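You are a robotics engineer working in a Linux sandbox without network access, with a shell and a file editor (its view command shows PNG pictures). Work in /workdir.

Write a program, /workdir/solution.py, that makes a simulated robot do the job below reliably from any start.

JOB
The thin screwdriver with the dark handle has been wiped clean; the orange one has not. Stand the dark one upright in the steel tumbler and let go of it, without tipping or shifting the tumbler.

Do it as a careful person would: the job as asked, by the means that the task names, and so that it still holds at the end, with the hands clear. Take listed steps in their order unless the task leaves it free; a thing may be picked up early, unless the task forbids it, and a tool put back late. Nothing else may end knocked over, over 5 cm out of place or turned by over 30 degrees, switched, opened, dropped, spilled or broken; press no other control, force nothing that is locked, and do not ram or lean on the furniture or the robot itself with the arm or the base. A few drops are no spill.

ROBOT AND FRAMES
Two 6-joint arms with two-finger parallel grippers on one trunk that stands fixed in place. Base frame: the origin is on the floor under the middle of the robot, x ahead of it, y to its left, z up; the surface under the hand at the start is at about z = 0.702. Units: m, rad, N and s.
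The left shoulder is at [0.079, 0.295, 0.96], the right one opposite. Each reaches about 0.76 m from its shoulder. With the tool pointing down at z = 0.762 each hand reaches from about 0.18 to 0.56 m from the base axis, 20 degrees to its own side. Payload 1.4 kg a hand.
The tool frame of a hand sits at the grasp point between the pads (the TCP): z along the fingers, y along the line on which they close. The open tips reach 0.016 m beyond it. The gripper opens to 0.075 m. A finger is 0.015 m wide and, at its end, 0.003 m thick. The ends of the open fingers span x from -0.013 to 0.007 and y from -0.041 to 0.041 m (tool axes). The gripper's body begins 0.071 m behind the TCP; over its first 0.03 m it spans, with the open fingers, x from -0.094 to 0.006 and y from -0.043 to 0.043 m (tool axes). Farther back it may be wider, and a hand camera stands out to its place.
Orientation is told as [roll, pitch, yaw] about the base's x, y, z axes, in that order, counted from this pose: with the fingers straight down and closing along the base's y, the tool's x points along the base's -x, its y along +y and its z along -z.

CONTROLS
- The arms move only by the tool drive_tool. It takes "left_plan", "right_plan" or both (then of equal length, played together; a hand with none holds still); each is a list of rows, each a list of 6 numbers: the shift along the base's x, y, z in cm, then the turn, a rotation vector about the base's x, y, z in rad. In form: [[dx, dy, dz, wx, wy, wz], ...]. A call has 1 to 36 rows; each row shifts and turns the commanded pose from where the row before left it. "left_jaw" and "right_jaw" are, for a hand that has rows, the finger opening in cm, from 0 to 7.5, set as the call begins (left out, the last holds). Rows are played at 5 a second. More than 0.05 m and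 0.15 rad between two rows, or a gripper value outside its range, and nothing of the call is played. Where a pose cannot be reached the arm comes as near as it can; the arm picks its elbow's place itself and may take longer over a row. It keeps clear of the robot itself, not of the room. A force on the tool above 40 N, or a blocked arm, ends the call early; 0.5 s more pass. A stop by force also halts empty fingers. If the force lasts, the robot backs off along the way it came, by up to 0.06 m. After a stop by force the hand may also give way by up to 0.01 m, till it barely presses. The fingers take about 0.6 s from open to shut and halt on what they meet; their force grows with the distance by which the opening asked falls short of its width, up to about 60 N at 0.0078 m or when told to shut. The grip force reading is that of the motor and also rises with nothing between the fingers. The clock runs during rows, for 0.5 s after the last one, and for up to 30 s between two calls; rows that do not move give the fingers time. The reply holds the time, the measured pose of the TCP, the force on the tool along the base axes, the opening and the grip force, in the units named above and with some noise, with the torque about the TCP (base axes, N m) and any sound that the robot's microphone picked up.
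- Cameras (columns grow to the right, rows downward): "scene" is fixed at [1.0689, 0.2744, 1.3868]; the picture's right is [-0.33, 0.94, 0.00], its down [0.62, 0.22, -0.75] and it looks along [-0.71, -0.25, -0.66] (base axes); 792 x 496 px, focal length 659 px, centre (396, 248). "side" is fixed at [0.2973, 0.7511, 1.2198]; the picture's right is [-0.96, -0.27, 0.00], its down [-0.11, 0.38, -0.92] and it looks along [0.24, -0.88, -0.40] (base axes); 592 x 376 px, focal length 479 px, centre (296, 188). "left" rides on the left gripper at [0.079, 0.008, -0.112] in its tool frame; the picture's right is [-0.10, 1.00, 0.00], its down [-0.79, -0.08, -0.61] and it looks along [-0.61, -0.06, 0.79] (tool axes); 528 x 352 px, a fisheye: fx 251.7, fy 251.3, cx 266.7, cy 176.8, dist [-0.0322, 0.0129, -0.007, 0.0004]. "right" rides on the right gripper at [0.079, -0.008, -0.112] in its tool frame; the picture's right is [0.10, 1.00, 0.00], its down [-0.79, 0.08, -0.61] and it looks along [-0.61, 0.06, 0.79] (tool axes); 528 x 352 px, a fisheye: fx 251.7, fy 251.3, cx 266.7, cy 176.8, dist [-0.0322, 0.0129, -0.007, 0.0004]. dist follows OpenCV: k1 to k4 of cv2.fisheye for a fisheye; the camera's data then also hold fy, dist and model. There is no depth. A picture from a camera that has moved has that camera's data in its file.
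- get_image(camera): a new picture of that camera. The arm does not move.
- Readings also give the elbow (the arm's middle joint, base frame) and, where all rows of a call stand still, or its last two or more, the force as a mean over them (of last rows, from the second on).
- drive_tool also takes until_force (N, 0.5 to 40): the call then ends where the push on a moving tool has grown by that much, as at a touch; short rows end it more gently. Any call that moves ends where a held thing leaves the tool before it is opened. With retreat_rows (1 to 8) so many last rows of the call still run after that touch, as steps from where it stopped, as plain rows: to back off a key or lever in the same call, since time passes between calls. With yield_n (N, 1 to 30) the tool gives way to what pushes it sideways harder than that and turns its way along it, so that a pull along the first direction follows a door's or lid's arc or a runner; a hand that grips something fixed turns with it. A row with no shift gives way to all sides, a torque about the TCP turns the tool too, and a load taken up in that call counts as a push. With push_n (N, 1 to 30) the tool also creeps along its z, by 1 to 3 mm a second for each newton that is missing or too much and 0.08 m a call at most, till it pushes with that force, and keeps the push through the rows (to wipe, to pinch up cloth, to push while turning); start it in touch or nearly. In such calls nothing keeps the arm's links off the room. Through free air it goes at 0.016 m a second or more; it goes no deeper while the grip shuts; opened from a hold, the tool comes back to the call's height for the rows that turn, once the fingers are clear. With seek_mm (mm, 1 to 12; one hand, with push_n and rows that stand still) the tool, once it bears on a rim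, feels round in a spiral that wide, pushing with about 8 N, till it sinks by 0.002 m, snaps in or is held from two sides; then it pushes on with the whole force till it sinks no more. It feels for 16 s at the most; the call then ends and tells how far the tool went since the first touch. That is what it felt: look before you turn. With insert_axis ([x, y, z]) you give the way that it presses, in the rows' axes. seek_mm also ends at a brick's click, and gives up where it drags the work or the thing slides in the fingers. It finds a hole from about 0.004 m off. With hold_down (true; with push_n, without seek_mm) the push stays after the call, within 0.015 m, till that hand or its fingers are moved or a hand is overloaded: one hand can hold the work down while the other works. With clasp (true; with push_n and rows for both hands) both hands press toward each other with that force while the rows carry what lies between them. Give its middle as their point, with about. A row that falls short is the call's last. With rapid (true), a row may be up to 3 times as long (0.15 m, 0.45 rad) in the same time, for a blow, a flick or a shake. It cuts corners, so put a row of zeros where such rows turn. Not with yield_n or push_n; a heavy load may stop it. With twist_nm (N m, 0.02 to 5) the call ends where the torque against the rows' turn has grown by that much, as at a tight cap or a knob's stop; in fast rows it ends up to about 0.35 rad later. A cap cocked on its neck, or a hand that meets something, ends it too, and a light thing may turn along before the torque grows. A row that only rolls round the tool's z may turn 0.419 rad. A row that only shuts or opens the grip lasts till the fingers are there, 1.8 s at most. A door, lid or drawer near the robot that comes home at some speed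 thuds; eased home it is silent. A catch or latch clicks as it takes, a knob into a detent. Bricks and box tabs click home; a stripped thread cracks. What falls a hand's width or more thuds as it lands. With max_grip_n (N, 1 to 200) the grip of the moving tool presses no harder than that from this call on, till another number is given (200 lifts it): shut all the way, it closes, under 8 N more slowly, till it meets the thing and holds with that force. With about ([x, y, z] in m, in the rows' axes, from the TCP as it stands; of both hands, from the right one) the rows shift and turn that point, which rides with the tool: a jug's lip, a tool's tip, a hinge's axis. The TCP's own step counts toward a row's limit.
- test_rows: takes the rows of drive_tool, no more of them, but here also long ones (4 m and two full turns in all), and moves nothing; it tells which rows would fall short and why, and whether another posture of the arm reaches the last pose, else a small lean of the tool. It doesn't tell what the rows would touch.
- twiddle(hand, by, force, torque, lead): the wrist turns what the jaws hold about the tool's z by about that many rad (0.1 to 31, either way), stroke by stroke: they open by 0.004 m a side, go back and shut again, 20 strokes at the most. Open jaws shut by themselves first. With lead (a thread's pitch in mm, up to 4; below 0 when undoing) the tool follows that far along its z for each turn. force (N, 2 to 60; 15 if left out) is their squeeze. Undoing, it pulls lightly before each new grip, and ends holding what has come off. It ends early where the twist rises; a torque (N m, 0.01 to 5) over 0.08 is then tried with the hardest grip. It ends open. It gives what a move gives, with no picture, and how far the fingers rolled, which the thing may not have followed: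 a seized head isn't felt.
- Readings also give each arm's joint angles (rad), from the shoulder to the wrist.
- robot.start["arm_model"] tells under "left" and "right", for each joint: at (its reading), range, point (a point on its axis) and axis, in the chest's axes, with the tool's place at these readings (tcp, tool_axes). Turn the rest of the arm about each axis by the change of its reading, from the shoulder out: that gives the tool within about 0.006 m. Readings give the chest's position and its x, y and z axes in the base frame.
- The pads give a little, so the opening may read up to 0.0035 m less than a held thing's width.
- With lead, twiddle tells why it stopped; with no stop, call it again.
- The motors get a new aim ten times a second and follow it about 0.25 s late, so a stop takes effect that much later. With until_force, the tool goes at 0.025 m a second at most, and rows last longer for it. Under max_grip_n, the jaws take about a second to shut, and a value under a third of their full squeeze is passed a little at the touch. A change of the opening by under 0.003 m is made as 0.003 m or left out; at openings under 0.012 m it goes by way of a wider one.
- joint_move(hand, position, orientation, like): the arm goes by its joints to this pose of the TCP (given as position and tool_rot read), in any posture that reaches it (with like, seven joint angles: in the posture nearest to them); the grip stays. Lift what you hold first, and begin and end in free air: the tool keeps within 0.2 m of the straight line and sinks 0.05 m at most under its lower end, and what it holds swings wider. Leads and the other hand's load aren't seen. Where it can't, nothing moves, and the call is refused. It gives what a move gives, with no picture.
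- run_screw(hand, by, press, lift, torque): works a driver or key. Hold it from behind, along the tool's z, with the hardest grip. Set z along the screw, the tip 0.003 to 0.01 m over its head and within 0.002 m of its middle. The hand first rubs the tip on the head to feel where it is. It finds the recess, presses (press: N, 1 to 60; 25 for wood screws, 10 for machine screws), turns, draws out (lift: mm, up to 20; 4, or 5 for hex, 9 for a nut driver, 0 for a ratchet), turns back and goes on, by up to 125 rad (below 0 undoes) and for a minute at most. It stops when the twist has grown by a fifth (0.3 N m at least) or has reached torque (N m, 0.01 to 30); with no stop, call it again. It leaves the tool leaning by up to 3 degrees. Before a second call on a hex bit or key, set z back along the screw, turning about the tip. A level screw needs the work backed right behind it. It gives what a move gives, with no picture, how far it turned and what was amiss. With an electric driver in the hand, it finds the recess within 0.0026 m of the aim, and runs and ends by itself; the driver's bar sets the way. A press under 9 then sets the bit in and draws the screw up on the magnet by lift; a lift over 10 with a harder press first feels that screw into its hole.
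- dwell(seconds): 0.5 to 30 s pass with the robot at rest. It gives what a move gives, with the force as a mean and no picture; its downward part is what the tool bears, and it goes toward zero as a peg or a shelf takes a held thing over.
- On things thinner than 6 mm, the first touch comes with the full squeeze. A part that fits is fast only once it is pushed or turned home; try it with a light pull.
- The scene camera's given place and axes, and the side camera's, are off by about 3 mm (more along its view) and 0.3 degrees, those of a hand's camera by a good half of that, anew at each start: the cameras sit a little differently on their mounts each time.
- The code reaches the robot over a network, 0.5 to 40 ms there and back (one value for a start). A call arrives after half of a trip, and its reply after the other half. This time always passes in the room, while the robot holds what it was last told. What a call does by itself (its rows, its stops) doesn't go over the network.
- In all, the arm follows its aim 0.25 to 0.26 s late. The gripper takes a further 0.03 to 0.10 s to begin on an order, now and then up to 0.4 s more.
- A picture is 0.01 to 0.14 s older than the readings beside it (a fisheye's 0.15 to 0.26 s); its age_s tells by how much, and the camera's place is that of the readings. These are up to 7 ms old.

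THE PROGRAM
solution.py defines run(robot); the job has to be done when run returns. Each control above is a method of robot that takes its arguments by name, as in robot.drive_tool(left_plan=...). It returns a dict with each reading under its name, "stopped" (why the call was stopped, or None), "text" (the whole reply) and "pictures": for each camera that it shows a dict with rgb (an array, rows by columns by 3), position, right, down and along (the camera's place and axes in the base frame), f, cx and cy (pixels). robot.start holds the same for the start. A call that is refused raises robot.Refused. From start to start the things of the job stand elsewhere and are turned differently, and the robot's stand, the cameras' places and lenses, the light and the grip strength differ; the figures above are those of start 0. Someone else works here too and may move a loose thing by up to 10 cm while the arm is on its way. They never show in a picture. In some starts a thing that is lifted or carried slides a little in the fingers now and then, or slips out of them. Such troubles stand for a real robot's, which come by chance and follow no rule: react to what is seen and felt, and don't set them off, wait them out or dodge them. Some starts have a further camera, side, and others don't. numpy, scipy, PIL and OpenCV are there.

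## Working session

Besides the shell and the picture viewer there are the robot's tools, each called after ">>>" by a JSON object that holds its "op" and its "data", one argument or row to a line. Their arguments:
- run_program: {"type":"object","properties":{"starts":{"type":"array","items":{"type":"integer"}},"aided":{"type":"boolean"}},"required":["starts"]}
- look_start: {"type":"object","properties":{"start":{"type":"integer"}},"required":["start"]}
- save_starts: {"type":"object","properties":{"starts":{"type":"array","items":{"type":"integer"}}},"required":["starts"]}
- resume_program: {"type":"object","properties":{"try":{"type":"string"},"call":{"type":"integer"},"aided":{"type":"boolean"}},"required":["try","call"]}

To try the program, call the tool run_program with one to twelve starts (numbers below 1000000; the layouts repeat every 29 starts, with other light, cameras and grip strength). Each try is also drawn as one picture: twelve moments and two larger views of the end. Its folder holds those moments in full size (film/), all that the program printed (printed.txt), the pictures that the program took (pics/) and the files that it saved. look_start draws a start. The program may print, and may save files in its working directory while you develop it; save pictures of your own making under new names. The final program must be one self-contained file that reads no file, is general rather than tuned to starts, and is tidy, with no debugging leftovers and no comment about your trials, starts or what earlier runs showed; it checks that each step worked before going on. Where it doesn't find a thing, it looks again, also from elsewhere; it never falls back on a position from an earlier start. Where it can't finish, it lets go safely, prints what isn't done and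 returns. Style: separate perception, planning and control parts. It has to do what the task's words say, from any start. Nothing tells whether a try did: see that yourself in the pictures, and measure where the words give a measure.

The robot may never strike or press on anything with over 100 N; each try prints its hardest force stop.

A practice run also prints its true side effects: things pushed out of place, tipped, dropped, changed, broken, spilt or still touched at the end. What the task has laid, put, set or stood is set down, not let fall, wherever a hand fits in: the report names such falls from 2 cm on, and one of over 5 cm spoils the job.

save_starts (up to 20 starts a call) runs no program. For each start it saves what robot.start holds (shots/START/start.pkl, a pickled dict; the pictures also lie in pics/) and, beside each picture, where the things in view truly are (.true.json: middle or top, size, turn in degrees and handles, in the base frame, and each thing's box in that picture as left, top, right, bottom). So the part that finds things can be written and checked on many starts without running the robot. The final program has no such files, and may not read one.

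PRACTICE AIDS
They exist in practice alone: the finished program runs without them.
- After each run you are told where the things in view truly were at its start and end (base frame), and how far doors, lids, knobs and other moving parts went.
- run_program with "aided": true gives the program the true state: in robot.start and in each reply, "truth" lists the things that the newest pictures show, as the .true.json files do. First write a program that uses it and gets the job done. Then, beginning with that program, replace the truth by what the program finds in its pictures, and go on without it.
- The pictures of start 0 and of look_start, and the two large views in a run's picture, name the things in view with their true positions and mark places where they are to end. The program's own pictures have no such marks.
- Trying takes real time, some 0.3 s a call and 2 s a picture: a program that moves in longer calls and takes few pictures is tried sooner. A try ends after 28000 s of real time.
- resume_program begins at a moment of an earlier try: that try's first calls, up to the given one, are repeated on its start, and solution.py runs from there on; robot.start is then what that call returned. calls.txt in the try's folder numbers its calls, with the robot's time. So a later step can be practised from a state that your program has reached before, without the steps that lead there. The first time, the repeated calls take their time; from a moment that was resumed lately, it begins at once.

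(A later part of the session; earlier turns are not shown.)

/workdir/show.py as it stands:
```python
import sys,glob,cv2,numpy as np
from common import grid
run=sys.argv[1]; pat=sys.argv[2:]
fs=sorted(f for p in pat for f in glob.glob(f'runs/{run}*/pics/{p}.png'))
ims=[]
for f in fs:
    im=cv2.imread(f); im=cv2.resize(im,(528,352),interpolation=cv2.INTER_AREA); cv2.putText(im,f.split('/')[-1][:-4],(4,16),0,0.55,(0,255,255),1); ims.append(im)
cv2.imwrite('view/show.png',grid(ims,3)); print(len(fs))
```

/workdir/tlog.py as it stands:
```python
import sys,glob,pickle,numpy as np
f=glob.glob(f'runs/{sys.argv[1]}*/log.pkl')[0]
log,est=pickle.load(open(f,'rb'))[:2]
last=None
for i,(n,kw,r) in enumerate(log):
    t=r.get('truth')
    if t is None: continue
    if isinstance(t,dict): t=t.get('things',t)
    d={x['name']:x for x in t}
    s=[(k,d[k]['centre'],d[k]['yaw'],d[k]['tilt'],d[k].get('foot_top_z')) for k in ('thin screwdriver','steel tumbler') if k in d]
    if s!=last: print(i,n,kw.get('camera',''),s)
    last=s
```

View /workdir/view/show.png

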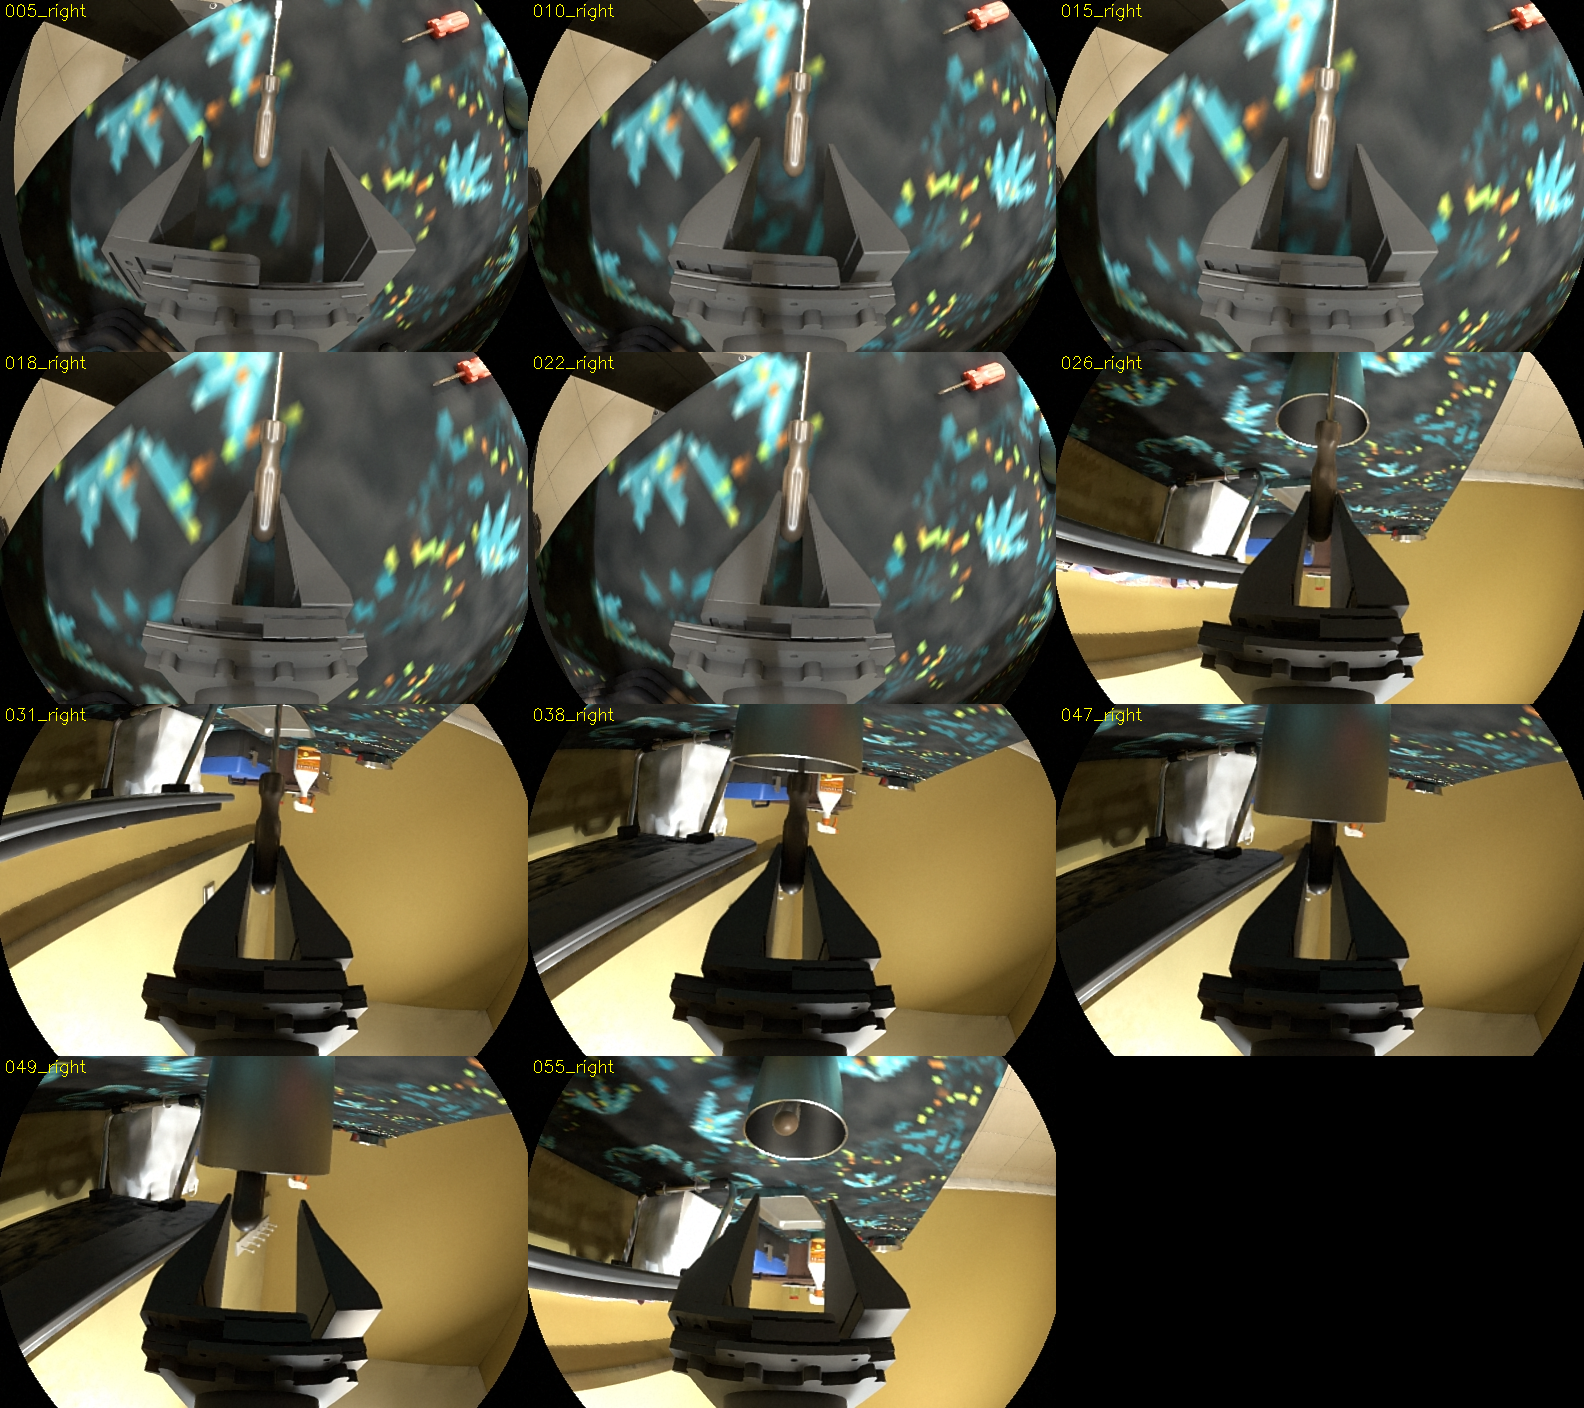

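>>> {"op": "run_program", "data": {
  "starts": [0,1,3,4,5,6,7,8,9,10,11,12],
  "aided": true
}}

```text
start 0: the program ran to its end; ended at 85 s after 44 calls; force stops 0; side effects: none; picture: runs/005_start0/film.png
truly, at the start (base frame, m): thin screwdriver middle [0.535, 0.166, 0.709], turned 41.0 degrees; steel tumbler middle [0.74, 0.034, 0.752], turned 122.0 degrees
truly, at the end (base frame, m): thin screwdriver middle [0.734, 0.04, 0.77], turned -20.0 degrees; steel tumbler middle [0.74, 0.034, 0.752], turned 122.0 degrees; short screwdriver middle [0.704, 0.224, 0.711], turned -135.0 degrees; folded quilt middle [0.266, -0.759, 0.797], its own corners [[-0.049, -0.725, 0.789], [-0.048, -0.727, 0.805], [0.296, -1.074, 0.801], [0.296, -1.074, 0.789]], 50% lying open; folded bedspread middle [0.264, -0.756, 0.769], turned -135.0 degrees; striped rag middle [0.947, -0.213, 0.954], its own corners [[1.053, -0.06, 0.942], [0.804, -0.255, 0.942], [0.932, -0.36, 0.942], [1.081, -0.24, 0.942]], 61% lying open; folded blanket middle [0.261, -0.742, 0.728], turned -135.0 degrees
#0    look left (array([4. , 5.8, 3.2]), array([2.2, 3.2, 4. ]))
#0    look right (array([0.7, 1.1, 3.8]), array([ 1.4,  1.4, -0.7]))
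#0 pick left 0.6866243722997313 25.0 None Lying(middle=array([0.538, 0.166, 0.709]), yaw=np.float64(0.7112216701876894), score=0.8347582817077637)
#5    look left (array([-3. ,  1.2, -2.9]), array([-0.2,  0.2, -0.1]))
#5 close Lying(middle=array([0.538, 0.169, 0.709]), yaw=np.float64(0.7374016089676045), score=0.891883134841919)
#9    look left (array([-0.2, -1.9,  1.4]), array([ 0.2,  0.1, -0.1]))
#9 last Lying(middle=array([0.537, 0.168, 0.709]), yaw=np.float64(0.7374016089676045), score=0.8130226135253906)
#12    look left (array([ 0.7,  0.3, -0.3]), array([-0. , -0.1, -0. ]))
#12 at grasp [1.184 0.221 0.2  ]
#13 width 0.0144
#14    look left (array([-0.1, -0.5, -0.3]), array([-0.2,  0.1, -0.1]))
#18    look left (array([-1.2,  1.3, -1.3]), array([0.1, 0. , 0.1]))
#22    look left (array([-6.7, -4.4, -0.5]), array([-0.2,  0.7, -0.3]))
#22 tumbler look (array([0.741, 0.036, 0.802]), 0.6068637371063232) [0.741 0.036 0.802]
#42    look left (array([ 1.7, -0.6,  1.5]), array([-0.2, -0.2,  0. ]))

start 1: the program ran to its end; ended at 135 s after 80 calls; force stops 0; side effects: none; picture: runs/005_start1/film.png
truly, at the start (base frame, m): thin screwdriver middle [0.566, -0.183, 0.709], turned -160.0 degrees; steel tumbler middle [0.658, -0.003, 0.752], turned 24.0 degrees; folded quilt middle [0.265, -0.759, 0.797], its own corners [[-0.05, -0.725, 0.789], [-0.048, -0.727, 0.805], [0.296, -1.074, 0.801], [0.296, -1.074, 0.789]], 50% lying open; folded bedspread middle [0.264, -0.756, 0.769], turned -135.0 degrees; short screwdriver middle [0.53, 0.049, 0.711], turned -135.0 degrees; folded blanket middle [0.261, -0.742, 0.728], turned -135.0 degrees
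truly, at the end (base frame, m): thin screwdriver middle [0.648, -0.001, 0.771], turned 29.0 degrees; steel tumbler middle [0.658, -0.003, 0.752], turned 24.0 degrees; short screwdriver middle [0.53, 0.049, 0.711], turned -135.0 degrees; striped rag middle [0.947, -0.213, 0.954], its own corners [[1.053, -0.06, 0.942], [0.804, -0.255, 0.942], [0.932, -0.36, 0.942], [1.081, -0.24, 0.942]], 61% lying open; studded bracket middle [0.796, -0.358, 0.956], turned -132.0 degrees; large screwdriver middle [0.747, -0.372, 0.955], turned 51.0 degrees; screwdriver handle middle [0.912, -0.317, 0.953], turned 25.0 degrees; studded bracket middle [0.854, -0.374, 0.956], turned -116.0 degrees; screw packet middle [0.815, -0.419, 0.947]
#0    look left (array([-1.8,  1. , -4.3]), array([1. , 1.3, 1. ]))
#0    look right (array([-1.1,  7.3, -1.8]), array([-1.4,  3. ,  0.2]))
#0 pick right 4.156373262358187 -39.99999999999999 Lying(middle=array([ 0.45 , -0.2  ,  0.709]), yaw=np.float64(4.71238898038469), score=0.0) Lying(middle=array([ 0.561, -0.184,  0.709]), yaw=np.float64(-2.805616772580885), score=0.7460301518440247)
#4    look right (array([-1. , -6. ,  3.3]), array([-0.3,  0.6, -0.4]))
#4 close Lying(middle=array([ 0.566, -0.183,  0.709]), yaw=np.float64(-2.7925268031909276), score=0.8740139603614807)
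#8    look right (array([-2.8,  3.2,  0. ]), array([-0.1,  0.1,  0.5]))
#8 last Lying(middle=array([ 0.572, -0.181,  0.709]), yaw=np.float64(-2.7925268031909276), score=0.6511516571044922)
#15    look right (array([-0.6, -0.6, -0.9]), array([-0. ,  0.1, -0.4]))
#15 at grasp [ 0.853 -0.957  1.367]
#16 width 0.014
#17    look right (array([-0.8, -0.2, -0.5]), array([0. , 0.1, 0. ]))
#21    look right (array([ 1.1, -1.2, -1.1]), array([-0.1,  0.2,  0.2]))
#24    look right (array([-0.2, -0.7, -0.5]), array([-0.9, -0. ,  0.1]))
#31 pick right 4.495968036346442e-32 25.0 None Lying(middle=array([ 0.45 , -0.2  ,  0.709]), yaw=np.float64(4.71238898038469), score=0.0)
#35    look right (array([-1.1,  0.1, -5.3]), array([ 0.3, -0.7, -0.4]))
#35 close Lying(middle=array([ 0.448, -0.211,  0.709]), yaw=np.float64(-1.583886296184854), score=0.8500382900238037)
#42    look right (array([-1.3,  2. , -0.4]), array([-0.1, -0. ,  0.2]))
#42 last Lying(middle=array([ 0.448, -0.212,  0.709]), yaw=np.float64(-1.5707963267948966), score=0.8623464107513428)
#47    look right (array([1.5, 0.2, 1. ]), array([ 0.2, -0.1,  0. ]))
#47 at grasp [-0.048 -1.122  1.655]
#48 width 0.0143
#49    look right (array([ 0. , -0.1, -0.1]), array([0. , 0. , 0.1]))
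#52    look right (array([-1.8, -0.7, -1.8]), array([-0.2,  0.4, -0. ]))
#56    look right (array([-2.9, -2.2,  2. ]), array([-0.6, -0. ,  0.3]))
#56 tumbler look (array([ 0.651, -0.005,  0.802]), 0.6709738969802856) [ 0.651 -0.005  0.802]
#78    look right (array([ 0.8, -2.8,  1.4]), array([ 0.2, -0. , -0.1]))

start 3: the program ran to its end; ended at 97 s after 55 calls; force stops 0; side effects: none; picture: runs/005_start3/film.png
truly, at the start (base frame, m): thin screwdriver middle [0.545, -0.042, 0.709], turned -27.0 degrees; steel tumbler middle [0.662, -0.014, 0.752], turned 162.0 degrees
truly, at the end (base frame, m): thin screwdriver middle [0.656, -0.018, 0.77], turned 29.0 degrees; steel tumbler middle [0.662, -0.014, 0.752], turned 162.0 degrees; short screwdriver middle [0.61, 0.059, 0.711], turned -135.0 degrees; studded bracket middle [0.867, -0.358, 0.956], turned -132.0 degrees; large screwdriver middle [0.817, -0.372, 0.955], turned 51.0 degrees; striped rag middle [1.018, -0.213, 0.954], its own corners [[1.123, -0.06, 0.942], [0.875, -0.255, 0.942], [1.003, -0.36, 0.942], [1.151, -0.24, 0.942]], 61% lying open
#0    look left (array([-2.6,  0.7,  7.4]), array([ 0.3,  2.4, -0.7]))
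#0    look right (array([ -0.8, -14.3,   9.6]), array([-2.3,  2.1,  0.8]))
#0 pick right 0.5030387372156505 25.0 None Lying(middle=array([ 0.523, -0.035,  0.709]), yaw=np.float64(-0.4843288674284256), score=0.6806970238685608)
#5    look right (array([-4.9, -1.5, -4.8]), array([-0.1, -0.3, -0. ]))
#5 close Lying(middle=array([ 0.529, -0.039,  0.709]), yaw=np.float64(-0.4843288674284256), score=0.778162956237793)
#11    look right (array([-0.8,  1.7, -0.1]), array([-0. , -0. ,  0.2]))
#11 last Lying(middle=array([ 0.529, -0.039,  0.709]), yaw=np.float64(-0.5017821599483692), score=0.7790157198905945)
#15    look right (array([0.6, 0.2, 0.4]), array([-0. , -0.1,  0.1]))
#15 at grasp [2.022 0.114 3.922]
#16 width 0.0142
#17    look right (array([ 0.2, -0.3, -0.2]), array([-0.1, -0.1, -0.1]))
#21    look right (array([-1.1,  0.2, -1.1]), array([-0. ,  0.2, -0. ]))
#25    look right (array([-4.5,  1.6, -2.4]), array([0.4, 0.6, 0.2]))
#25 tumbler look (array([ 0.661, -0.018,  0.802]), 0.490655779838562) [ 0.66  -0.018  0.802]
#53    look right (array([ 1.5, -0.6,  3.2]), array([ 0.2, -0.3, -0. ]))

start 4: the program ran to its end; ended at 138 s after 82 calls; force stops 0; side effects: none; picture: runs/005_start4/film.png
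truly, at the start (base frame, m): thin screwdriver middle [0.599, -0.203, 0.709], turned -32.0 degrees; steel tumbler middle [0.732, 0.036, 0.752], turned -44.0 degrees; large screwdriver middle [0.711, -0.407, 0.955], turned 51.0 degrees; short screwdriver middle [0.626, 0.023, 0.711], turned -135.0 degrees; studded bracket middle [0.761, -0.393, 0.956], turned -132.0 degrees
truly, at the end (base frame, m): thin screwdriver middle [0.454, -0.172, 0.709], turned -48.0 degrees; steel tumbler middle [0.732, 0.036, 0.752], turned -44.0 degrees; short screwdriver middle [0.626, 0.023, 0.711], turned -135.0 degrees; striped rag middle [0.912, -0.248, 0.954], its own corners [[1.017, -0.095, 0.942], [0.769, -0.29, 0.942], [0.897, -0.395, 0.942], [1.045, -0.275, 0.942]], 61% lying open; studded bracket middle [0.761, -0.393, 0.956], turned -132.0 degrees; large screwdriver middle [0.711, -0.407, 0.955], turned 51.0 degrees; cable lock middle [1.052, -0.169, 0.951], turned -143.0 degrees; studded bracket middle [0.819, -0.409, 0.956], turned -116.0 degrees
#0    look left (array([-5.4,  9.6,  3.1]), array([-4.5,  1.5, -0.3]))
#0    look right (array([ 1.7, 13.1, -6.8]), array([-2.4,  2.4, -4.2]))
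#0 pick right 3.8365187649186803 29.999999999999996 Lying(middle=array([ 0.45 , -0.16 ,  0.709]), yaw=np.float64(5.497787143782138), score=0.0) Lying(middle=array([ 0.599, -0.19 ,  0.709]), yaw=np.float64(-0.5497787143782134), score=0.8717143535614014)
#5    look right (array([-0.4, -1.3,  5. ]), array([-0.4,  0.5,  0.4]))
#5 close Lying(middle=array([ 0.596, -0.189,  0.709]), yaw=np.float64(-0.5497787143782134), score=0.905677318572998)
#9    look right (array([ 1.4, -0.1,  1.1]), array([-0.1,  0. , -0.1]))
#9 last Lying(middle=array([ 0.597, -0.189,  0.709]), yaw=np.float64(-0.5366887449882558), score=0.812777042388916)
#16    look right (array([-0.4, -0.8, -0.6]), array([-0.1, -0.1, -0. ]))
#16 at grasp [ 0.736 -0.466  2.063]
#17 width 0.0141
#18    look right (array([-0.2, -0.5, -0.2]), array([-0. ,  0.1, -0.1]))
#24    look right (array([-0.1, -0.9, -0.5]), array([-0.1,  0.1, -0.2]))
#26    look right (array([ 3. , -2.4, -0.2]), array([-0.1, -0.3,  0. ]))
#32 pick right 0.056372033059597024 25.0 None Lying(middle=array([ 0.45 , -0.16 ,  0.709]), yaw=np.float64(5.497787143782138), score=0.0)
#36    look right (array([-2.9,  0.9, -1.8]), array([ 0.3,  0.2, -0.3]))
#36 close Lying(middle=array([ 0.446, -0.158,  0.709]), yaw=np.float64(-0.7853981633974492), score=0.968636155128479)
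#40    look right (array([-0.8, -0.3, -0.6]), array([-0.1,  0.1,  0.2]))
#40 last Lying(middle=array([ 0.442, -0.156,  0.709]), yaw=np.float64(-0.7853981633974492), score=0.9102598428726196)
#47    look right (array([0.2, 0.1, 0.3]), array([ 0. , -0.1,  0. ]))
#47 at grasp [0.809 0.684 3.264]
#48 width 0.0
#49    look right (array([-0.8, -0.3, -0. ]), array([-0.2,  0.2,  0.1]))
#53    look right (array([-1.6,  1.2, -1.5]), array([0.1, 0.1, 0.2]))
#57    look right (array([-1.1,  1.6, -1. ]), array([ 0. ,  0.1, -0. ]))
#57 tumbler look (array([0.724, 0.049, 0.802]), 0.8010650277137756) [0.725 0.051 0.802]
#80    look right (array([-0.9, -2.4,  1. ]), array([ 0.1, -0.1, -0.2]))

start 5: the program ran to its end; ended at 134 s after 83 calls; force stops 0; side effects: none; picture: runs/005_start5/film.png
truly, at the start (base frame, m): thin screwdriver middle [0.338, -0.178, 0.709], turned 133.0 degrees; steel tumbler middle [0.561, -0.081, 0.752], turned 48.0 degrees; short screwdriver middle [0.495, 0.085, 0.711], turned -135.0 degrees; large screwdriver middle [0.711, -0.336, 0.955], turned 51.0 degrees
truly, at the end (base frame, m): thin screwdriver middle [0.552, -0.076, 0.771], turned 19.0 degrees; steel tumbler middle [0.561, -0.081, 0.752], turned 48.0 degrees; short screwdriver middle [0.495, 0.085, 0.711], turned -135.0 degrees; large screwdriver middle [0.711, -0.336, 0.955], turned 51.0 degrees; studded bracket middle [0.761, -0.323, 0.956], turned -132.0 degrees; screw packet middle [0.779, -0.383, 0.947]; studded bracket middle [0.819, -0.339, 0.956], turned -116.0 degrees; striped rag middle [0.912, -0.177, 0.954], its own corners [[1.017, -0.025, 0.942], [0.769, -0.22, 0.942], [0.897, -0.325, 0.942], [1.045, -0.204, 0.942]], 61% lying open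; leaflet middle [0.762, -0.421, 0.942], its own corners [[0.836, -0.406, 0.942], [0.699, -0.377, 0.942], [0.687, -0.436, 0.942], [0.824, -0.465, 0.942]], 100% lying open; studded bracket middle [0.772, -0.431, 0.956], turned -41.0 degrees; screwdriver shaft middle [0.831, -0.377, 0.974], turned -152.0 degrees; studded bracket middle [0.869, -0.363, 0.956], turned 54.0 degrees; tape roll middle [0.733, -0.478, 0.966], turned -135.0 degrees
#0    look left (array([-2.8,  1.5,  4.7]), array([ 1.3, -0.4,  2.5]))
#0    look right (array([-2.5, -1. ,  8.3]), array([ 0.8, -3.9,  0.9]))
#0 pick right 3.256094128364996 0.0 Lying(middle=array([ 0.29 , -0.16 ,  0.709]), yaw=np.float64(2.8797932657906435), score=0.0) Lying(middle=array([ 0.334, -0.18 ,  0.709]), yaw=np.float64(2.3300145514124297), score=0.9692862033843994)
#5    look right (array([-6.4, -3.9, -2.6]), array([-0.2, -0.1, -0.2]))
#5 close Lying(middle=array([ 0.336, -0.182,  0.709]), yaw=np.float64(2.3300145514124297), score=0.9427410364151001)
#11    look right (array([-0.2,  0.8, -0.3]), array([ 0. , -0.1,  0.2]))
#11 last Lying(middle=array([ 0.342, -0.187,  0.709]), yaw=np.float64(2.3300145514124297), score=0.7969066500663757)
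#18    look right (array([ 0. , -0.2, -0.5]), array([-0. , -0.1, -0. ]))
#18 at grasp [1.961 0.03  3.052]
#19 width 0.0143
#20    look right (array([-0.2,  0.7, -0.3]), array([ 0. , -0. ,  0.1]))
#24    look right (array([-0.4, -1. ,  0.4]), array([-0. ,  0.2, -0.2]))
#27    look right (array([ 0.6, -0.6, -0. ]), array([-0.1, -0.1, -0.2]))
#34 pick right 4.495968036346442e-32 25.0 None Lying(middle=array([ 0.29 , -0.16 ,  0.709]), yaw=np.float64(2.8797932657906435), score=0.0)
#38    look right (array([ 1.2,  1.9, -1.6]), array([-0.1, -0.2,  0.3]))
#38 close Lying(middle=array([ 0.279, -0.157,  0.709]), yaw=np.float64(2.879793265790644), score=0.899299144744873)
#41    look right (array([ 0.9, -0.1,  0. ]), array([ 0. , -0.1, -0.1]))
#41 last Lying(middle=array([ 0.279, -0.157,  0.709]), yaw=np.float64(2.8667032964006864), score=0.8536622524261475)
#48    look right (array([-0.1,  0.4,  0.4]), array([-0., -0.,  0.]))
#48 at grasp [-1.556 -0.16   3.884]
#49 width 0.0143
#50    look right (array([ 0. , -0.6, -0.1]), array([-0. ,  0.1, -0.1]))
#56    look right (array([ 0.2, -0.7, -0.4]), array([ 0.1, -0.1, -0.1]))
#59    look right (array([-5.8,  1.5, -0.2]), array([-0.2,  0.8,  0.7]))
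#59 tumbler look (array([ 0.564, -0.083,  0.802]), 0.6225934028625488) [ 0.56  -0.081  0.802]
#81    look right (array([ 0.8, -1.2, -0.8]), array([-0.1, -0. , -0.2]))

start 6: the program ran to its end; ended at 135 s after 78 calls; force stops 0; side effects: none; picture: runs/005_start6/film.png
truly, at the start (base frame, m): thin screwdriver middle [0.509, -0.087, 0.709], turned 95.0 degrees; steel tumbler middle [0.619, 0.103, 0.752], turned -143.0 degrees; short screwdriver middle [0.484, 0.074, 0.711], turned -135.0 degrees; large screwdriver middle [0.711, -0.336, 0.955], turned 51.0 degrees
truly, at the end (base frame, m): thin screwdriver middle [0.614, 0.096, 0.77], turned 32.0 degrees; steel tumbler middle [0.619, 0.103, 0.752], turned -143.0 degrees; short screwdriver middle [0.484, 0.074, 0.711], turned -135.0 degrees; striped rag middle [0.912, -0.177, 0.954], its own corners [[1.017, -0.025, 0.942], [0.769, -0.22, 0.942], [0.897, -0.325, 0.942], [1.045, -0.204, 0.942]], 61% lying open; studded bracket middle [0.761, -0.323, 0.956], turned -132.0 degrees
#0    look left (array([10.1, 15.8, -0.2]), array([ 1.8,  4.6, -0.9]))
#0    look right (array([ 8.4,  1.2, -1.7]), array([-0.9,  0.7, -1.7]))
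#0 pick right 3.5364310405441346 -10.0 Lying(middle=array([ 0.37 , -0.08 ,  0.709]), yaw=np.float64(1.5707963267948966), score=0.0) Lying(middle=array([ 0.515, -0.079,  0.709]), yaw=np.float64(1.658062789394613), score=0.9083706140518188)
#5    look right (array([-1.4,  0.1,  2.5]), array([-0.1,  0.2, -0.3]))
#5 close Lying(middle=array([ 0.514, -0.081,  0.709]), yaw=np.float64(1.658062789394613), score=0.8868730068206787)
#10    look right (array([-0.2,  3.6, -0.4]), array([0.2, 0.1, 0.3]))
#10 last Lying(middle=array([ 0.514, -0.081,  0.709]), yaw=np.float64(1.658062789394613), score=0.9269683361053467)
#15    look right (array([ 0.8, -0.2,  1.2]), array([-0., -0.,  0.]))
#15 at grasp [ 0.163 -1.552  2.428]
#16 width 0.0143
#17    look right (array([-0.1, -0.2, -0. ]), array([-0.,  0.,  0.]))
#20    look right (array([-1.1, -0.7, -1.9]), array([-0.1,  0.2, -0.1]))
#23    look right (array([ 4. , -1.9,  0.9]), array([ 0.1, -0.5, -0. ]))
#33 pick right 4.495968036346442e-32 25.0 None Lying(middle=array([ 0.37 , -0.08 ,  0.709]), yaw=np.float64(1.5707963267948966), score=0.0)
#37    look right (array([1.6, 0.5, 0.1]), array([0.1, 0.3, 0.1]))
#37 close Lying(middle=array([ 0.373, -0.077,  0.709]), yaw=np.float64(1.557706357404939), score=0.8516796231269836)
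#41    look right (array([-0.6, -1.3,  0.8]), array([ 0. , -0.1, -0.2]))
#41 last Lying(middle=array([ 0.371, -0.079,  0.709]), yaw=np.float64(1.5707963267948966), score=0.8266100287437439)
#45    look right (array([-0.2,  1.1, -0.3]), array([-0.1, -0. ,  0.2]))
#45 at grasp [0.293 1.557 1.656]
#46 width 0.0143
#47    look right (array([0. , 0.1, 0.3]), array([ 0. ,  0.1, -0. ]))
#52    look right (array([ 0.9,  0.2, -0.4]), array([ 0.1, -0. , -0.1]))
#57    look right (array([-3.7, -4.6, -3.7]), array([-0.8,  0.5,  0.2]))
#57 tumbler look (array([0.623, 0.105, 0.802]), 0.6467810273170471) [0.623 0.106 0.802]
#76    look right (array([-0.4,  1.4,  2.2]), array([ 0.2, -0.3,  0.2]))

start 7: the program ran to its end; ended at 142 s after 81 calls; force stops 0; side effects: none; picture: runs/005_start7/film.png
truly, at the start (base frame, m): thin screwdriver middle [0.447, -0.29, 0.709], turned 36.0 degrees; steel tumbler middle [0.664, -0.012, 0.752], turned 15.0 degrees; short screwdriver middle [0.519, -0.033, 0.711], turned -135.0 degrees; large screwdriver middle [0.782, -0.407, 0.955], turned 51.0 degrees
truly, at the end (base frame, m): thin screwdriver middle [0.658, -0.017, 0.77], turned 24.0 degrees; steel tumbler middle [0.664, -0.012, 0.752], turned 15.0 degrees; short screwdriver middle [0.519, -0.033, 0.711], turned -135.0 degrees; striped rag middle [0.983, -0.248, 0.954], its own corners [[1.088, -0.096, 0.942], [0.84, -0.29, 0.942], [0.967, -0.395, 0.942], [1.116, -0.275, 0.942]], 61% lying open; studded bracket middle [0.832, -0.393, 0.956], turned -132.0 degrees; large screwdriver middle [0.782, -0.407, 0.955], turned 51.0 degrees
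#0    look left (array([-8. , -2.8,  4.8]), array([ 0.6, -0.3, -1.5]))
#0    look right (array([-1.7, -4.2,  2.3]), array([ 0.3, -0.7,  3. ]))
#0 pick right 3.188885357138824 0.0 Lying(middle=array([ 0.41 , -0.28 ,  0.709]), yaw=np.float64(1.0471975511965976), score=0.0) Lying(middle=array([ 0.443, -0.293,  0.709]), yaw=np.float64(0.6370451769779306), score=0.8846323490142822)
#4    look right (array([-1.1, -1.1, -1.6]), array([ 0.2,  0.1, -0.2]))
#4 close Lying(middle=array([ 0.444, -0.293,  0.709]), yaw=np.float64(0.6501351463678882), score=0.9568909406661987)
#9    look right (array([-1.6,  3.1, -1. ]), array([0. , 0.2, 0.3]))
#9 last Lying(middle=array([ 0.444, -0.292,  0.709]), yaw=np.float64(0.6370451769779306), score=0.9222829341888428)
#16    look right (array([ 0.8, -2.4, -0.2]), array([-0. , -0.2, -0.2]))
#16 at grasp [-0.013 -1.834  1.951]
#17 width 0.014
#18    look right (array([ 0.3, -0.4,  0.5]), array([-0.1, -0.1, -0. ]))
#21    look right (array([ 0.2, -0.2,  0.3]), array([-0. ,  0.1, -0. ]))
#24    look right (array([-0.9,  0.2, -0. ]), array([-0. ,  0.1, -0. ]))
#32 pick right 4.495968036346442e-32 25.0 None Lying(middle=array([ 0.41 , -0.28 ,  0.709]), yaw=np.float64(1.0471975511965976), score=0.0)
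#37    look right (array([-1.3,  1.1, -0.7]), array([0.2, 0.3, 0.1]))
#37 close Lying(middle=array([ 0.414, -0.278,  0.709]), yaw=np.float64(1.08646745936647), score=0.8604364395141602)
#44    look right (array([ 0.4, -0. ,  0.3]), array([-0. , -0.2, -0. ]))
#44 last Lying(middle=array([ 0.414, -0.278,  0.709]), yaw=np.float64(1.08646745936647), score=0.8472018241882324)
#48    look right (array([-0.1, -1.3, -0.5]), array([-0.1,  0.2, -0.2]))
#48 at grasp [ 1.53  -0.803 -0.04 ]
#49 width 0.0143
#50    look right (array([0.3, 0.3, 0. ]), array([-0., -0.,  0.]))
#53    look right (array([-0.3, -0.4, -0.2]), array([ 0.1, -0.1, -0.1]))
#57    look right (array([3.3, 0.5, 2.4]), array([-0.6, -0. , -0. ]))
#57 tumbler look (array([ 0.663, -0.011,  0.802]), 0.5596835613250732) [ 0.663 -0.014  0.802]
#79    look right (array([-0.4,  0.3, -0.5]), array([-0. , -0. ,  0.1]))

start 8: the program ran to its end; ended at 89 s after 53 calls; force stops 0; side effects: none; picture: runs/005_start8/film.png
truly, at the start (base frame, m): thin screwdriver middle [0.475, 0.081, 0.709], turned -114.0 degrees; steel tumbler middle [0.8, 0.12, 0.752], turned -58.0 degrees
truly, at the end (base frame, m): thin screwdriver middle [0.793, 0.118, 0.77], turned -9.0 degrees; steel tumbler middle [0.801, 0.12, 0.752], turned -58.0 degrees; short screwdriver middle [0.638, 0.229, 0.711], turned -135.0 degrees; folded quilt middle [0.266, -0.688, 0.797], its own corners [[-0.049, -0.654, 0.789], [-0.048, -0.657, 0.805], [0.296, -1.003, 0.801], [0.296, -1.003, 0.789]], 50% lying open; folded bedspread middle [0.264, -0.686, 0.769], turned -135.0 degrees; folded blanket middle [0.261, -0.671, 0.728], turned -135.0 degrees; striped rag middle [0.947, -0.142, 0.954], its own corners [[1.053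, 0.011, 0.942], [0.804, -0.184, 0.942], [0.932, -0.289, 0.942], [1.081, -0.169, 0.942]], 61% lying open
#0    look left (array([-14.9,   2.3,   6.1]), array([-0. ,  1.4,  1. ]))
#0    look right (array([-18.5,   2.7,   6.2]), array([ 2.6, -0.6,  1.7]))
#0 pick left 0.3297377349538885 20.0 None Lying(middle=array([0.464, 0.084, 0.709]), yaw=np.float64(-1.994038670403521), score=0.9334824085235596)
#5    look left (array([-1. ,  1.5, -5. ]), array([-0.1, -0.2, -0.1]))
#5 close Lying(middle=array([0.462, 0.081, 0.709]), yaw=np.float64(-1.994038670403521), score=0.8974947929382324)
#9    look left (array([-0.4,  1.9, -0.6]), array([-0.1,  0.2,  0.1]))
#9 last Lying(middle=array([0.463, 0.086, 0.709]), yaw=np.float64(-2.0071286397934784), score=0.8172895908355713)
#16    look left (array([ 0.6, -1.8,  0.2]), array([-0.1, -0.2, -0.3]))
#16 at grasp [-0.303 -0.904  1.368]
#17 width 0.0144
#18    look left (array([ 0. ,  0.3, -0.2]), array([0. , 0. , 0.2]))
#21    look left (array([ 0.1,  0.5, -0.4]), array([ 0., -0.,  0.]))
#24    look left (array([-0.5,  2.1,  2.3]), array([ 0.1,  0.6, -0.5]))
#24 tumbler look (array([0.795, 0.121, 0.802]), 0.4517921507358551) [0.789 0.119 0.802]
#51    look left (array([ 0.2,  0.9, -0.1]), array([0.1, 0. , 0.1]))

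start 9: the program ran to its end; ended at 133 s after 74 calls; force stops 0; side effects: none; picture: runs/005_start9/film.png
truly, at the start (base frame, m): thin screwdriver middle [0.415, -0.297, 0.709], turned 83.0 degrees; steel tumbler middle [0.602, -0.02, 0.752], turned -145.0 degrees; short screwdriver middle [0.473, -0.008, 0.711], turned -135.0 degrees; large screwdriver middle [0.711, -0.407, 0.955], turned 51.0 degrees
truly, at the end (base frame, m): thin screwdriver middle [0.599, -0.028, 0.771], turned 32.0 degrees; steel tumbler middle [0.602, -0.02, 0.752], turned -145.0 degrees; short screwdriver middle [0.473, -0.008, 0.711], turned -135.0 degrees; striped rag middle [0.912, -0.248, 0.954], its own corners [[1.017, -0.096, 0.942], [0.769, -0.29, 0.942], [0.897, -0.395, 0.942], [1.045, -0.275, 0.942]], 61% lying open; studded bracket middle [0.761, -0.393, 0.956], turned -132.0 degrees; large screwdriver middle [0.711, -0.407, 0.955], turned 51.0 degrees; screwdriver handle middle [0.877, -0.352, 0.953], turned 25.0 degrees
#0    look left (array([-5.4, -4.1,  8.2]), array([ 0.9, -1.3,  3.7]))
#0    look right (array([-7. , -7. ,  5.1]), array([-2.8, -1.9, -1.7]))
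#0 pick right 3.431182908001248 -20.0 Lying(middle=array([ 0.37 , -0.24 ,  0.709]), yaw=np.float64(1.0471975511965976), score=0.0) Lying(middle=array([ 0.409, -0.305,  0.709]), yaw=np.float64(1.4704398948052226), score=0.9440723061561584)
#4    look right (array([-2.1, -1. , -4.3]), array([ 0. , -0.4, -0.2]))
#4 close Lying(middle=array([ 0.409, -0.304,  0.709]), yaw=np.float64(1.4442599560253075), score=0.9618848562240601)
#8    look right (array([0.4, 1.2, 0.2]), array([ 0.2, -0.2,  0.3]))
#8 last Lying(middle=array([ 0.41 , -0.303,  0.709]), yaw=np.float64(1.457349925415265), score=0.687140941619873)
#13    look right (array([-0.6, -0.1, -0.3]), array([-0.1,  0.1,  0. ]))
#13 at grasp [-0.54   0.031  1.103]
#14 width 0.0143
#15    look right (array([ 0.2,  0.8, -0.1]), array([ 0., -0.,  0.]))
#18    look right (array([-0.3, -0.5, -0.4]), array([ 0.1, -0.1, -0. ]))
#22    look right (array([ 0.5, -2.4,  0.7]), array([-0.1, -0.2, -0.2]))
#30 pick right 4.495968036346442e-32 25.0 None Lying(middle=array([ 0.37 , -0.24 ,  0.709]), yaw=np.float64(1.0471975511965976), score=0.0)
#33    look right (array([-0.2,  5.1,  0.2]), array([0.7, 1.2, 0.2]))
#33 close Lying(middle=array([ 0.372, -0.238,  0.709]), yaw=np.float64(1.060287520586555), score=0.8688048124313354)
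#37    look right (array([0.2, 0.2, 0.3]), array([-0., -0.,  0.]))
#37 last Lying(middle=array([ 0.372, -0.239,  0.709]), yaw=np.float64(1.0341075818066399), score=0.8385729789733887)
#41    look right (array([ 0.5, -1.3, -0.6]), array([-0.1,  0. , -0.2]))
#41 at grasp [ 0.533 -1.217  1.415]
#42 width 0.0143
#43    look right (array([-0.7,  0.9, -0.3]), array([0.1, 0.1, 0.1]))
#46    look right (array([-0.1, -1.3,  0.4]), array([-0.1, -0.1, -0.1]))
#48    look right (array([-0.2, -2.2, -0.7]), array([-0.7,  0.1, -0.2]))
#48 tumbler look (array([ 0.598, -0.022,  0.802]), 0.5611587762832642) [ 0.599 -0.024  0.802]
#72    look right (array([-1.2,  1.6, -0.9]), array([-0.2, -0. ,  0.2]))

start 10: the program ran to its end; ended at 101 s after 57 calls; force stops 0; side effects: none; picture: runs/005_start10/film.png
truly, at the start (base frame, m): thin screwdriver middle [0.599, -0.051, 0.709], turned -25.0 degrees; steel tumbler middle [0.712, 0.053, 0.752], turned 141.0 degrees
truly, at the end (base frame, m): thin screwdriver middle [0.703, 0.055, 0.771], turned 24.0 degrees; steel tumbler middle [0.712, 0.053, 0.752], turned 141.0 degrees; short screwdriver middle [0.722, 0.171, 0.711], turned -135.0 degrees; striped rag middle [0.983, -0.248, 0.954], its own corners [[1.088, -0.095, 0.942], [0.84, -0.29, 0.942], [0.968, -0.395, 0.942], [1.116, -0.275, 0.942]], 61% lying open
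#0    look left (array([-2.3, -4.8,  3.8]), array([0.2, 0.6, 1.7]))
#0    look right (array([-3.3, -6. ,  7.4]), array([ 1.7, -1. ,  1.1]))
#0 pick right 1.7369786328061472 25.0 None Lying(middle=array([ 0.599, -0.058,  0.709]), yaw=np.float64(-0.4363323129985819), score=0.9523568153381348)
#5    look right (array([-3.1, -3. , -8.8]), array([-0.4, -0. , -0.1]))
#5 close Lying(middle=array([ 0.598, -0.058,  0.709]), yaw=np.float64(-0.44942228238853943), score=0.9501222372055054)
#12    look right (array([-0.1,  2.1,  0.4]), array([-0. , -0.1,  0.2]))
#12 last Lying(middle=array([ 0.594, -0.056,  0.709]), yaw=np.float64(-0.4363323129985819), score=0.857772946357727)
#19    look right (array([ 0.6, -0.3, -0.5]), array([ 0.1,  0.1, -0. ]))
#19 at grasp [ 0.612 -1.285  1.527]
#20 width 0.0143
#21    look right (array([-0.1, -0.4, -0.4]), array([-0.,  0., -0.]))
#26    look right (array([ 0.1, -1.4, -0.9]), array([-0.2,  0.1, -0.1]))
#31    look right (array([-1.9,  3.1,  2.5]), array([-0. ,  0.1,  0.6]))
#31 tumbler look (array([0.715, 0.048, 0.802]), 0.5716724991798401) [0.711 0.048 0.802]
#55    look right (array([ 1.8, -3.4, -0.4]), array([-0. ,  0. , -0.3]))

start 11: the program ran to its end; ended at 89 s after 50 calls; force stops 0; side effects: none; picture: runs/005_start11/film.png
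truly, at the start (base frame, m): thin screwdriver middle [0.371, -0.154, 0.709], turned -80.0 degrees; steel tumbler middle [0.703, 0.044, 0.752], turned -68.0 degrees; short screwdriver middle [0.529, 0.119, 0.711], turned -135.0 degrees; large screwdriver middle [0.711, -0.336, 0.955], turned 51.0 degrees
truly, at the end (base frame, m): thin screwdriver middle [0.697, 0.038, 0.77], turned 24.0 degrees; steel tumbler middle [0.703, 0.044, 0.752], turned -68.0 degrees; short screwdriver middle [0.529, 0.119, 0.711], turned -135.0 degrees; striped rag middle [0.912, -0.177, 0.954], its own corners [[1.017, -0.025, 0.942], [0.769, -0.22, 0.942], [0.897, -0.325, 0.942], [1.045, -0.204, 0.942]], 61% lying open; studded bracket middle [0.761, -0.323, 0.956], turned -132.0 degrees; large screwdriver middle [0.711, -0.336, 0.955], turned 51.0 degrees; screwdriver handle middle [0.877, -0.281, 0.953], turned 25.0 degrees; studded bracket middle [0.819, -0.338, 0.956], turned -116.0 degrees; screw packet middle [0.779, -0.383, 0.947]; screwdriver shaft middle [0.831, -0.377, 0.974], turned -152.0 degrees; studded bracket middle [0.869, -0.363, 0.956], turned 54.0 degrees; leaflet middle [0.762, -0.421, 0.942], its own corners [[0.836, -0.406, 0.942], [0.699, -0.377, 0.942], [0.687, -0.435, 0.942], [0.824, -0.464, 0.942]], 100% lying open; cable lock middle [1.052, -0.099, 0.951], turned -143.0 degrees
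#0    look left (array([7.1, 6.8, 1.9]), array([ 0.8,  0.5, -0.4]))
#0    look right (array([10.7, -4.6, -0.6]), array([-2.5,  0.8,  0.4]))
#0 pick right 0.11954517728752567 20.0 None Lying(middle=array([ 0.379, -0.155,  0.709]), yaw=np.float64(-1.3831734322055063), score=0.9293243885040283)
#5    look right (array([ 4. ,  0.1, -1. ]), array([ 0.3,  0.2, -0.2]))
#5 close Lying(middle=array([ 0.378, -0.154,  0.709]), yaw=np.float64(-1.4093533709854213), score=0.9371949434280396)
#9    look right (array([ 1. , -0.5, -0. ]), array([-0. ,  0.1,  0.1]))
#9 last Lying(middle=array([ 0.377, -0.15 ,  0.709]), yaw=np.float64(-1.4093533709854213), score=0.846377968788147)
#16    look right (array([-0.1,  0.2,  0.2]), array([ 0.1,  0. , -0.1]))
#16 at grasp [-1.214 -0.291  2.024]
#17 width 0.0143
#18    look right (array([-0.1,  0.2,  0.1]), array([-0. , -0. ,  0.1]))
#22    look right (array([-0.8,  0.2, -0.8]), array([-0.2, -0. , -0. ]))
#26    look right (array([-7.4,  4.4, -0.9]), array([0. , 0.8, 0.8]))
#26 tumbler look (array([0.71 , 0.045, 0.802]), 0.5214130282402039) [0.709 0.045 0.802]
  #42 ['time: 81.8', "right hand out of reach, approached as far as the arm can: row 1 (row 1: the arm can't take that pose from this posture; short by 0.0 m and 0.087 rad)", "right joints allow a turn about the tool's z of: [1.92, -1.92]"]
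#48    look right (array([ 1.2, -2.8, -0.4]), array([ 0.1,  0.1, -0.2]))

start 12: the program ran to its end; ended at 132 s after 73 calls; force stops 0; side effects: none; picture: runs/005_start12/film.png
truly, at the start (base frame, m): thin screwdriver middle [0.43, -0.166, 0.709], turned 27.0 degrees; steel tumbler middle [0.597, -0.103, 0.752], turned 38.0 degrees; short screwdriver middle [0.497, 0.016, 0.711], turned -135.0 degrees; large screwdriver middle [0.711, -0.407, 0.955], turned 51.0 degrees
truly, at the end (base frame, m): thin screwdriver middle [0.589, -0.102, 0.77], turned -37.0 degrees; steel tumbler middle [0.597, -0.103, 0.752], turned 38.0 degrees; short screwdriver middle [0.497, 0.016, 0.711], turned -135.0 degrees; studded bracket middle [0.761, -0.393, 0.956], turned -132.0 degrees; striped rag middle [0.912, -0.248, 0.954], its own corners [[1.017, -0.095, 0.942], [0.769, -0.29, 0.942], [0.897, -0.395, 0.942], [1.045, -0.275, 0.942]], 61% lying open; large screwdriver middle [0.711, -0.407, 0.955], turned 51.0 degrees; screwdriver handle middle [0.877, -0.352, 0.953], turned 25.0 degrees; folded quilt middle [0.23, -0.794, 0.797], its own corners [[-0.085, -0.76, 0.789], [-0.083, -0.763, 0.805], [0.261, -1.109, 0.801], [0.261, -1.109, 0.789]], 50% lying open; studded bracket middle [0.819, -0.409, 0.956], turned -116.0 degrees; folded bedspread middle [0.229, -0.792, 0.769], turned -135.0 degrees
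#0    look left (array([-1.7,  3.9, -2.3]), array([ 0.3,  0.9, -1.4]))
#0    look right (array([-1.7,  5.7, -1.1]), array([ 0.8, -2.3, -0.7]))
#0 pick right 3.1776937032232735 0.0 Lying(middle=array([ 0.41 , -0.12 ,  0.709]), yaw=np.float64(0.2617993877991494), score=0.0) Lying(middle=array([ 0.428, -0.163,  0.709]), yaw=np.float64(0.4494222823885399), score=0.9567784667015076)
#4    look right (array([ 0.1, -3.1,  1.7]), array([-0. ,  0. , -0.2]))
#4 close Lying(middle=array([ 0.429, -0.163,  0.709]), yaw=np.float64(0.4494222823885399), score=0.9361897706985474)
#8    look right (array([-0.3, -0.3, -1. ]), array([ 0. ,  0.1, -0.1]))
#8 last Lying(middle=array([ 0.429, -0.162,  0.709]), yaw=np.float64(0.4625122517784974), score=0.8769650459289551)
#13    look right (array([-0.9, -0.2, -0.2]), array([-0. ,  0.1,  0.2]))
#13 at grasp [-1.407 -0.557 -0.178]
#14 width 0.0143
#15    look right (array([0.1, 0.2, 0. ]), array([-0.1, -0. , -0. ]))
#18    look right (array([-0. ,  0.6, -0.6]), array([-0. ,  0. ,  0.1]))
#20    look right (array([ 1.4, -1.2,  0.6]), array([ 0. , -0.1, -0.1]))
#26 pick left 4.495968036346442e-32 25.0 None Lying(middle=array([ 0.41 , -0.12 ,  0.709]), yaw=np.float64(0.2617993877991494), score=0.0)
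#31    look left (array([ 5.6,  5.5, -5.8]), array([0.9, 0.3, 0.1]))
#31 close Lying(middle=array([ 0.407, -0.122,  0.709]), yaw=np.float64(0.2617993877991496), score=0.8664138317108154)
#35    look left (array([ 0. ,  0.7, -1.2]), array([ 0.2,  0. , -0.1]))
#35 last Lying(middle=array([ 0.407, -0.122,  0.709]), yaw=np.float64(0.2617993877991496), score=0.8305319547653198)
#42    look left (array([ 0.3,  0.1, -0.2]), array([-0.1,  0. , -0. ]))
#42 at grasp [0.511 0.131 1.343]
#43 width 0.0143
#44    look left (array([-0.1, -0.1,  0. ]), array([-0.1, -0. , -0. ]))
#48    look left (array([-0.3, -0.1, -0.6]), array([ 0.2, -0. , -0. ]))
#51    look left (array([-6.1, -5. ,  8.5]), array([-0.5, -0.2, -1.2]))
#51 tumbler look (array([ 0.595, -0.101,  0.802]), 0.6552747488021851) [ 0.595 -0.101  0.802]
#71    look left (array([ 0.1,  0.9, -0.2]), array([0.1, 0. , 0.2]))
```

```bash
cd /workdir; python3 tlog.py 005_start4/ 2>/dev/null || (sed -i 's#runs/{sys.argv\[1\]}\*/#runs/{sys.argv[1]}/#' tlog.py; sed -i 's#runs/{run}\*/#runs/{run}/#' show.py; python3 tlog.py 005_start4) | cut -c1-110; ls runs/005_start4/pics | grep png | tr '\n' ' '; python3 show.py 005_start4 '0[3-6]?_right'
```

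```text
0 start  [('thin screwdriver', [0.599, -0.203, 0.709], -32.0, 0, [0.702, 0.715]), ('steel tumbler', [0.732, 0.
17 drive_tool  [('thin screwdriver', [0.599, -0.203, 0.709], -31.0, 0, [0.702, 0.716]), ('steel tumbler', [0.7
19 drive_tool  [('thin screwdriver', [0.591, -0.206, 0.734], -31.0, 2, [0.725, 0.742]), ('steel tumbler', [0.7
20 drive_tool  [('thin screwdriver', [0.596, -0.205, 0.743], -31.0, 1, [0.735, 0.751]), ('steel tumbler', [0.7
21 drive_tool  [('thin screwdriver', [0.6, -0.204, 0.749], -32.0, 0, [0.742, 0.756]), ('steel tumbler', [0.732
23 drive_tool  [('thin screwdriver', [0.598, -0.205, 0.747], -31.0, 1, [0.74, 0.753]), ('steel tumbler', [0.73
25 drive_tool  [('thin screwdriver', [0.453, -0.175, 0.749], -45.0, 1, [0.742, 0.756]), ('steel tumbler', [0.7
27 drive_tool  [('thin screwdriver', [0.456, -0.171, 0.723], -46.0, 1, [0.716, 0.73]), ('steel tumbler', [0.73
28 drive_tool  [('thin screwdriver', [0.451, -0.173, 0.714], -45.0, 0, [0.707, 0.72]), ('steel tumbler', [0.73
29 drive_tool  [('thin screwdriver', [0.449, -0.174, 0.709], -46.0, 1, [0.702, 0.716]), ('steel tumbler', [0.7
30 drive_tool  [('thin screwdriver', [0.449, -0.174, 0.709], -46.0, 0, [0.702, 0.715]), ('steel tumbler', [0.7
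48 drive_tool  [('thin screwdriver', [0.454, -0.172, 0.709], -48.0, 0, [0.702, 0.716]), ('steel tumbler', [0.7
50 drive_tool  [('thin screwdriver', [0.454, -0.172, 0.709], -48.0, 0, [0.702, 0.715]), ('steel tumbler', [0.7
000_left.png 000_right.png 000_scene.png 000_side.png 007_right.png 012_right.png 020_right.png 023_right.png 030_right.png 032_right.png 045_right.png 050_right.png 058_right.png 061_right.png 065_right.png 070_right.png 077_scene.png 078_side.png 079_right.png 082_right.png 087_scene.png 088_side.png 089_right.png 091_right.png 096_right.png 097_scene.png 098_side.png 7
```

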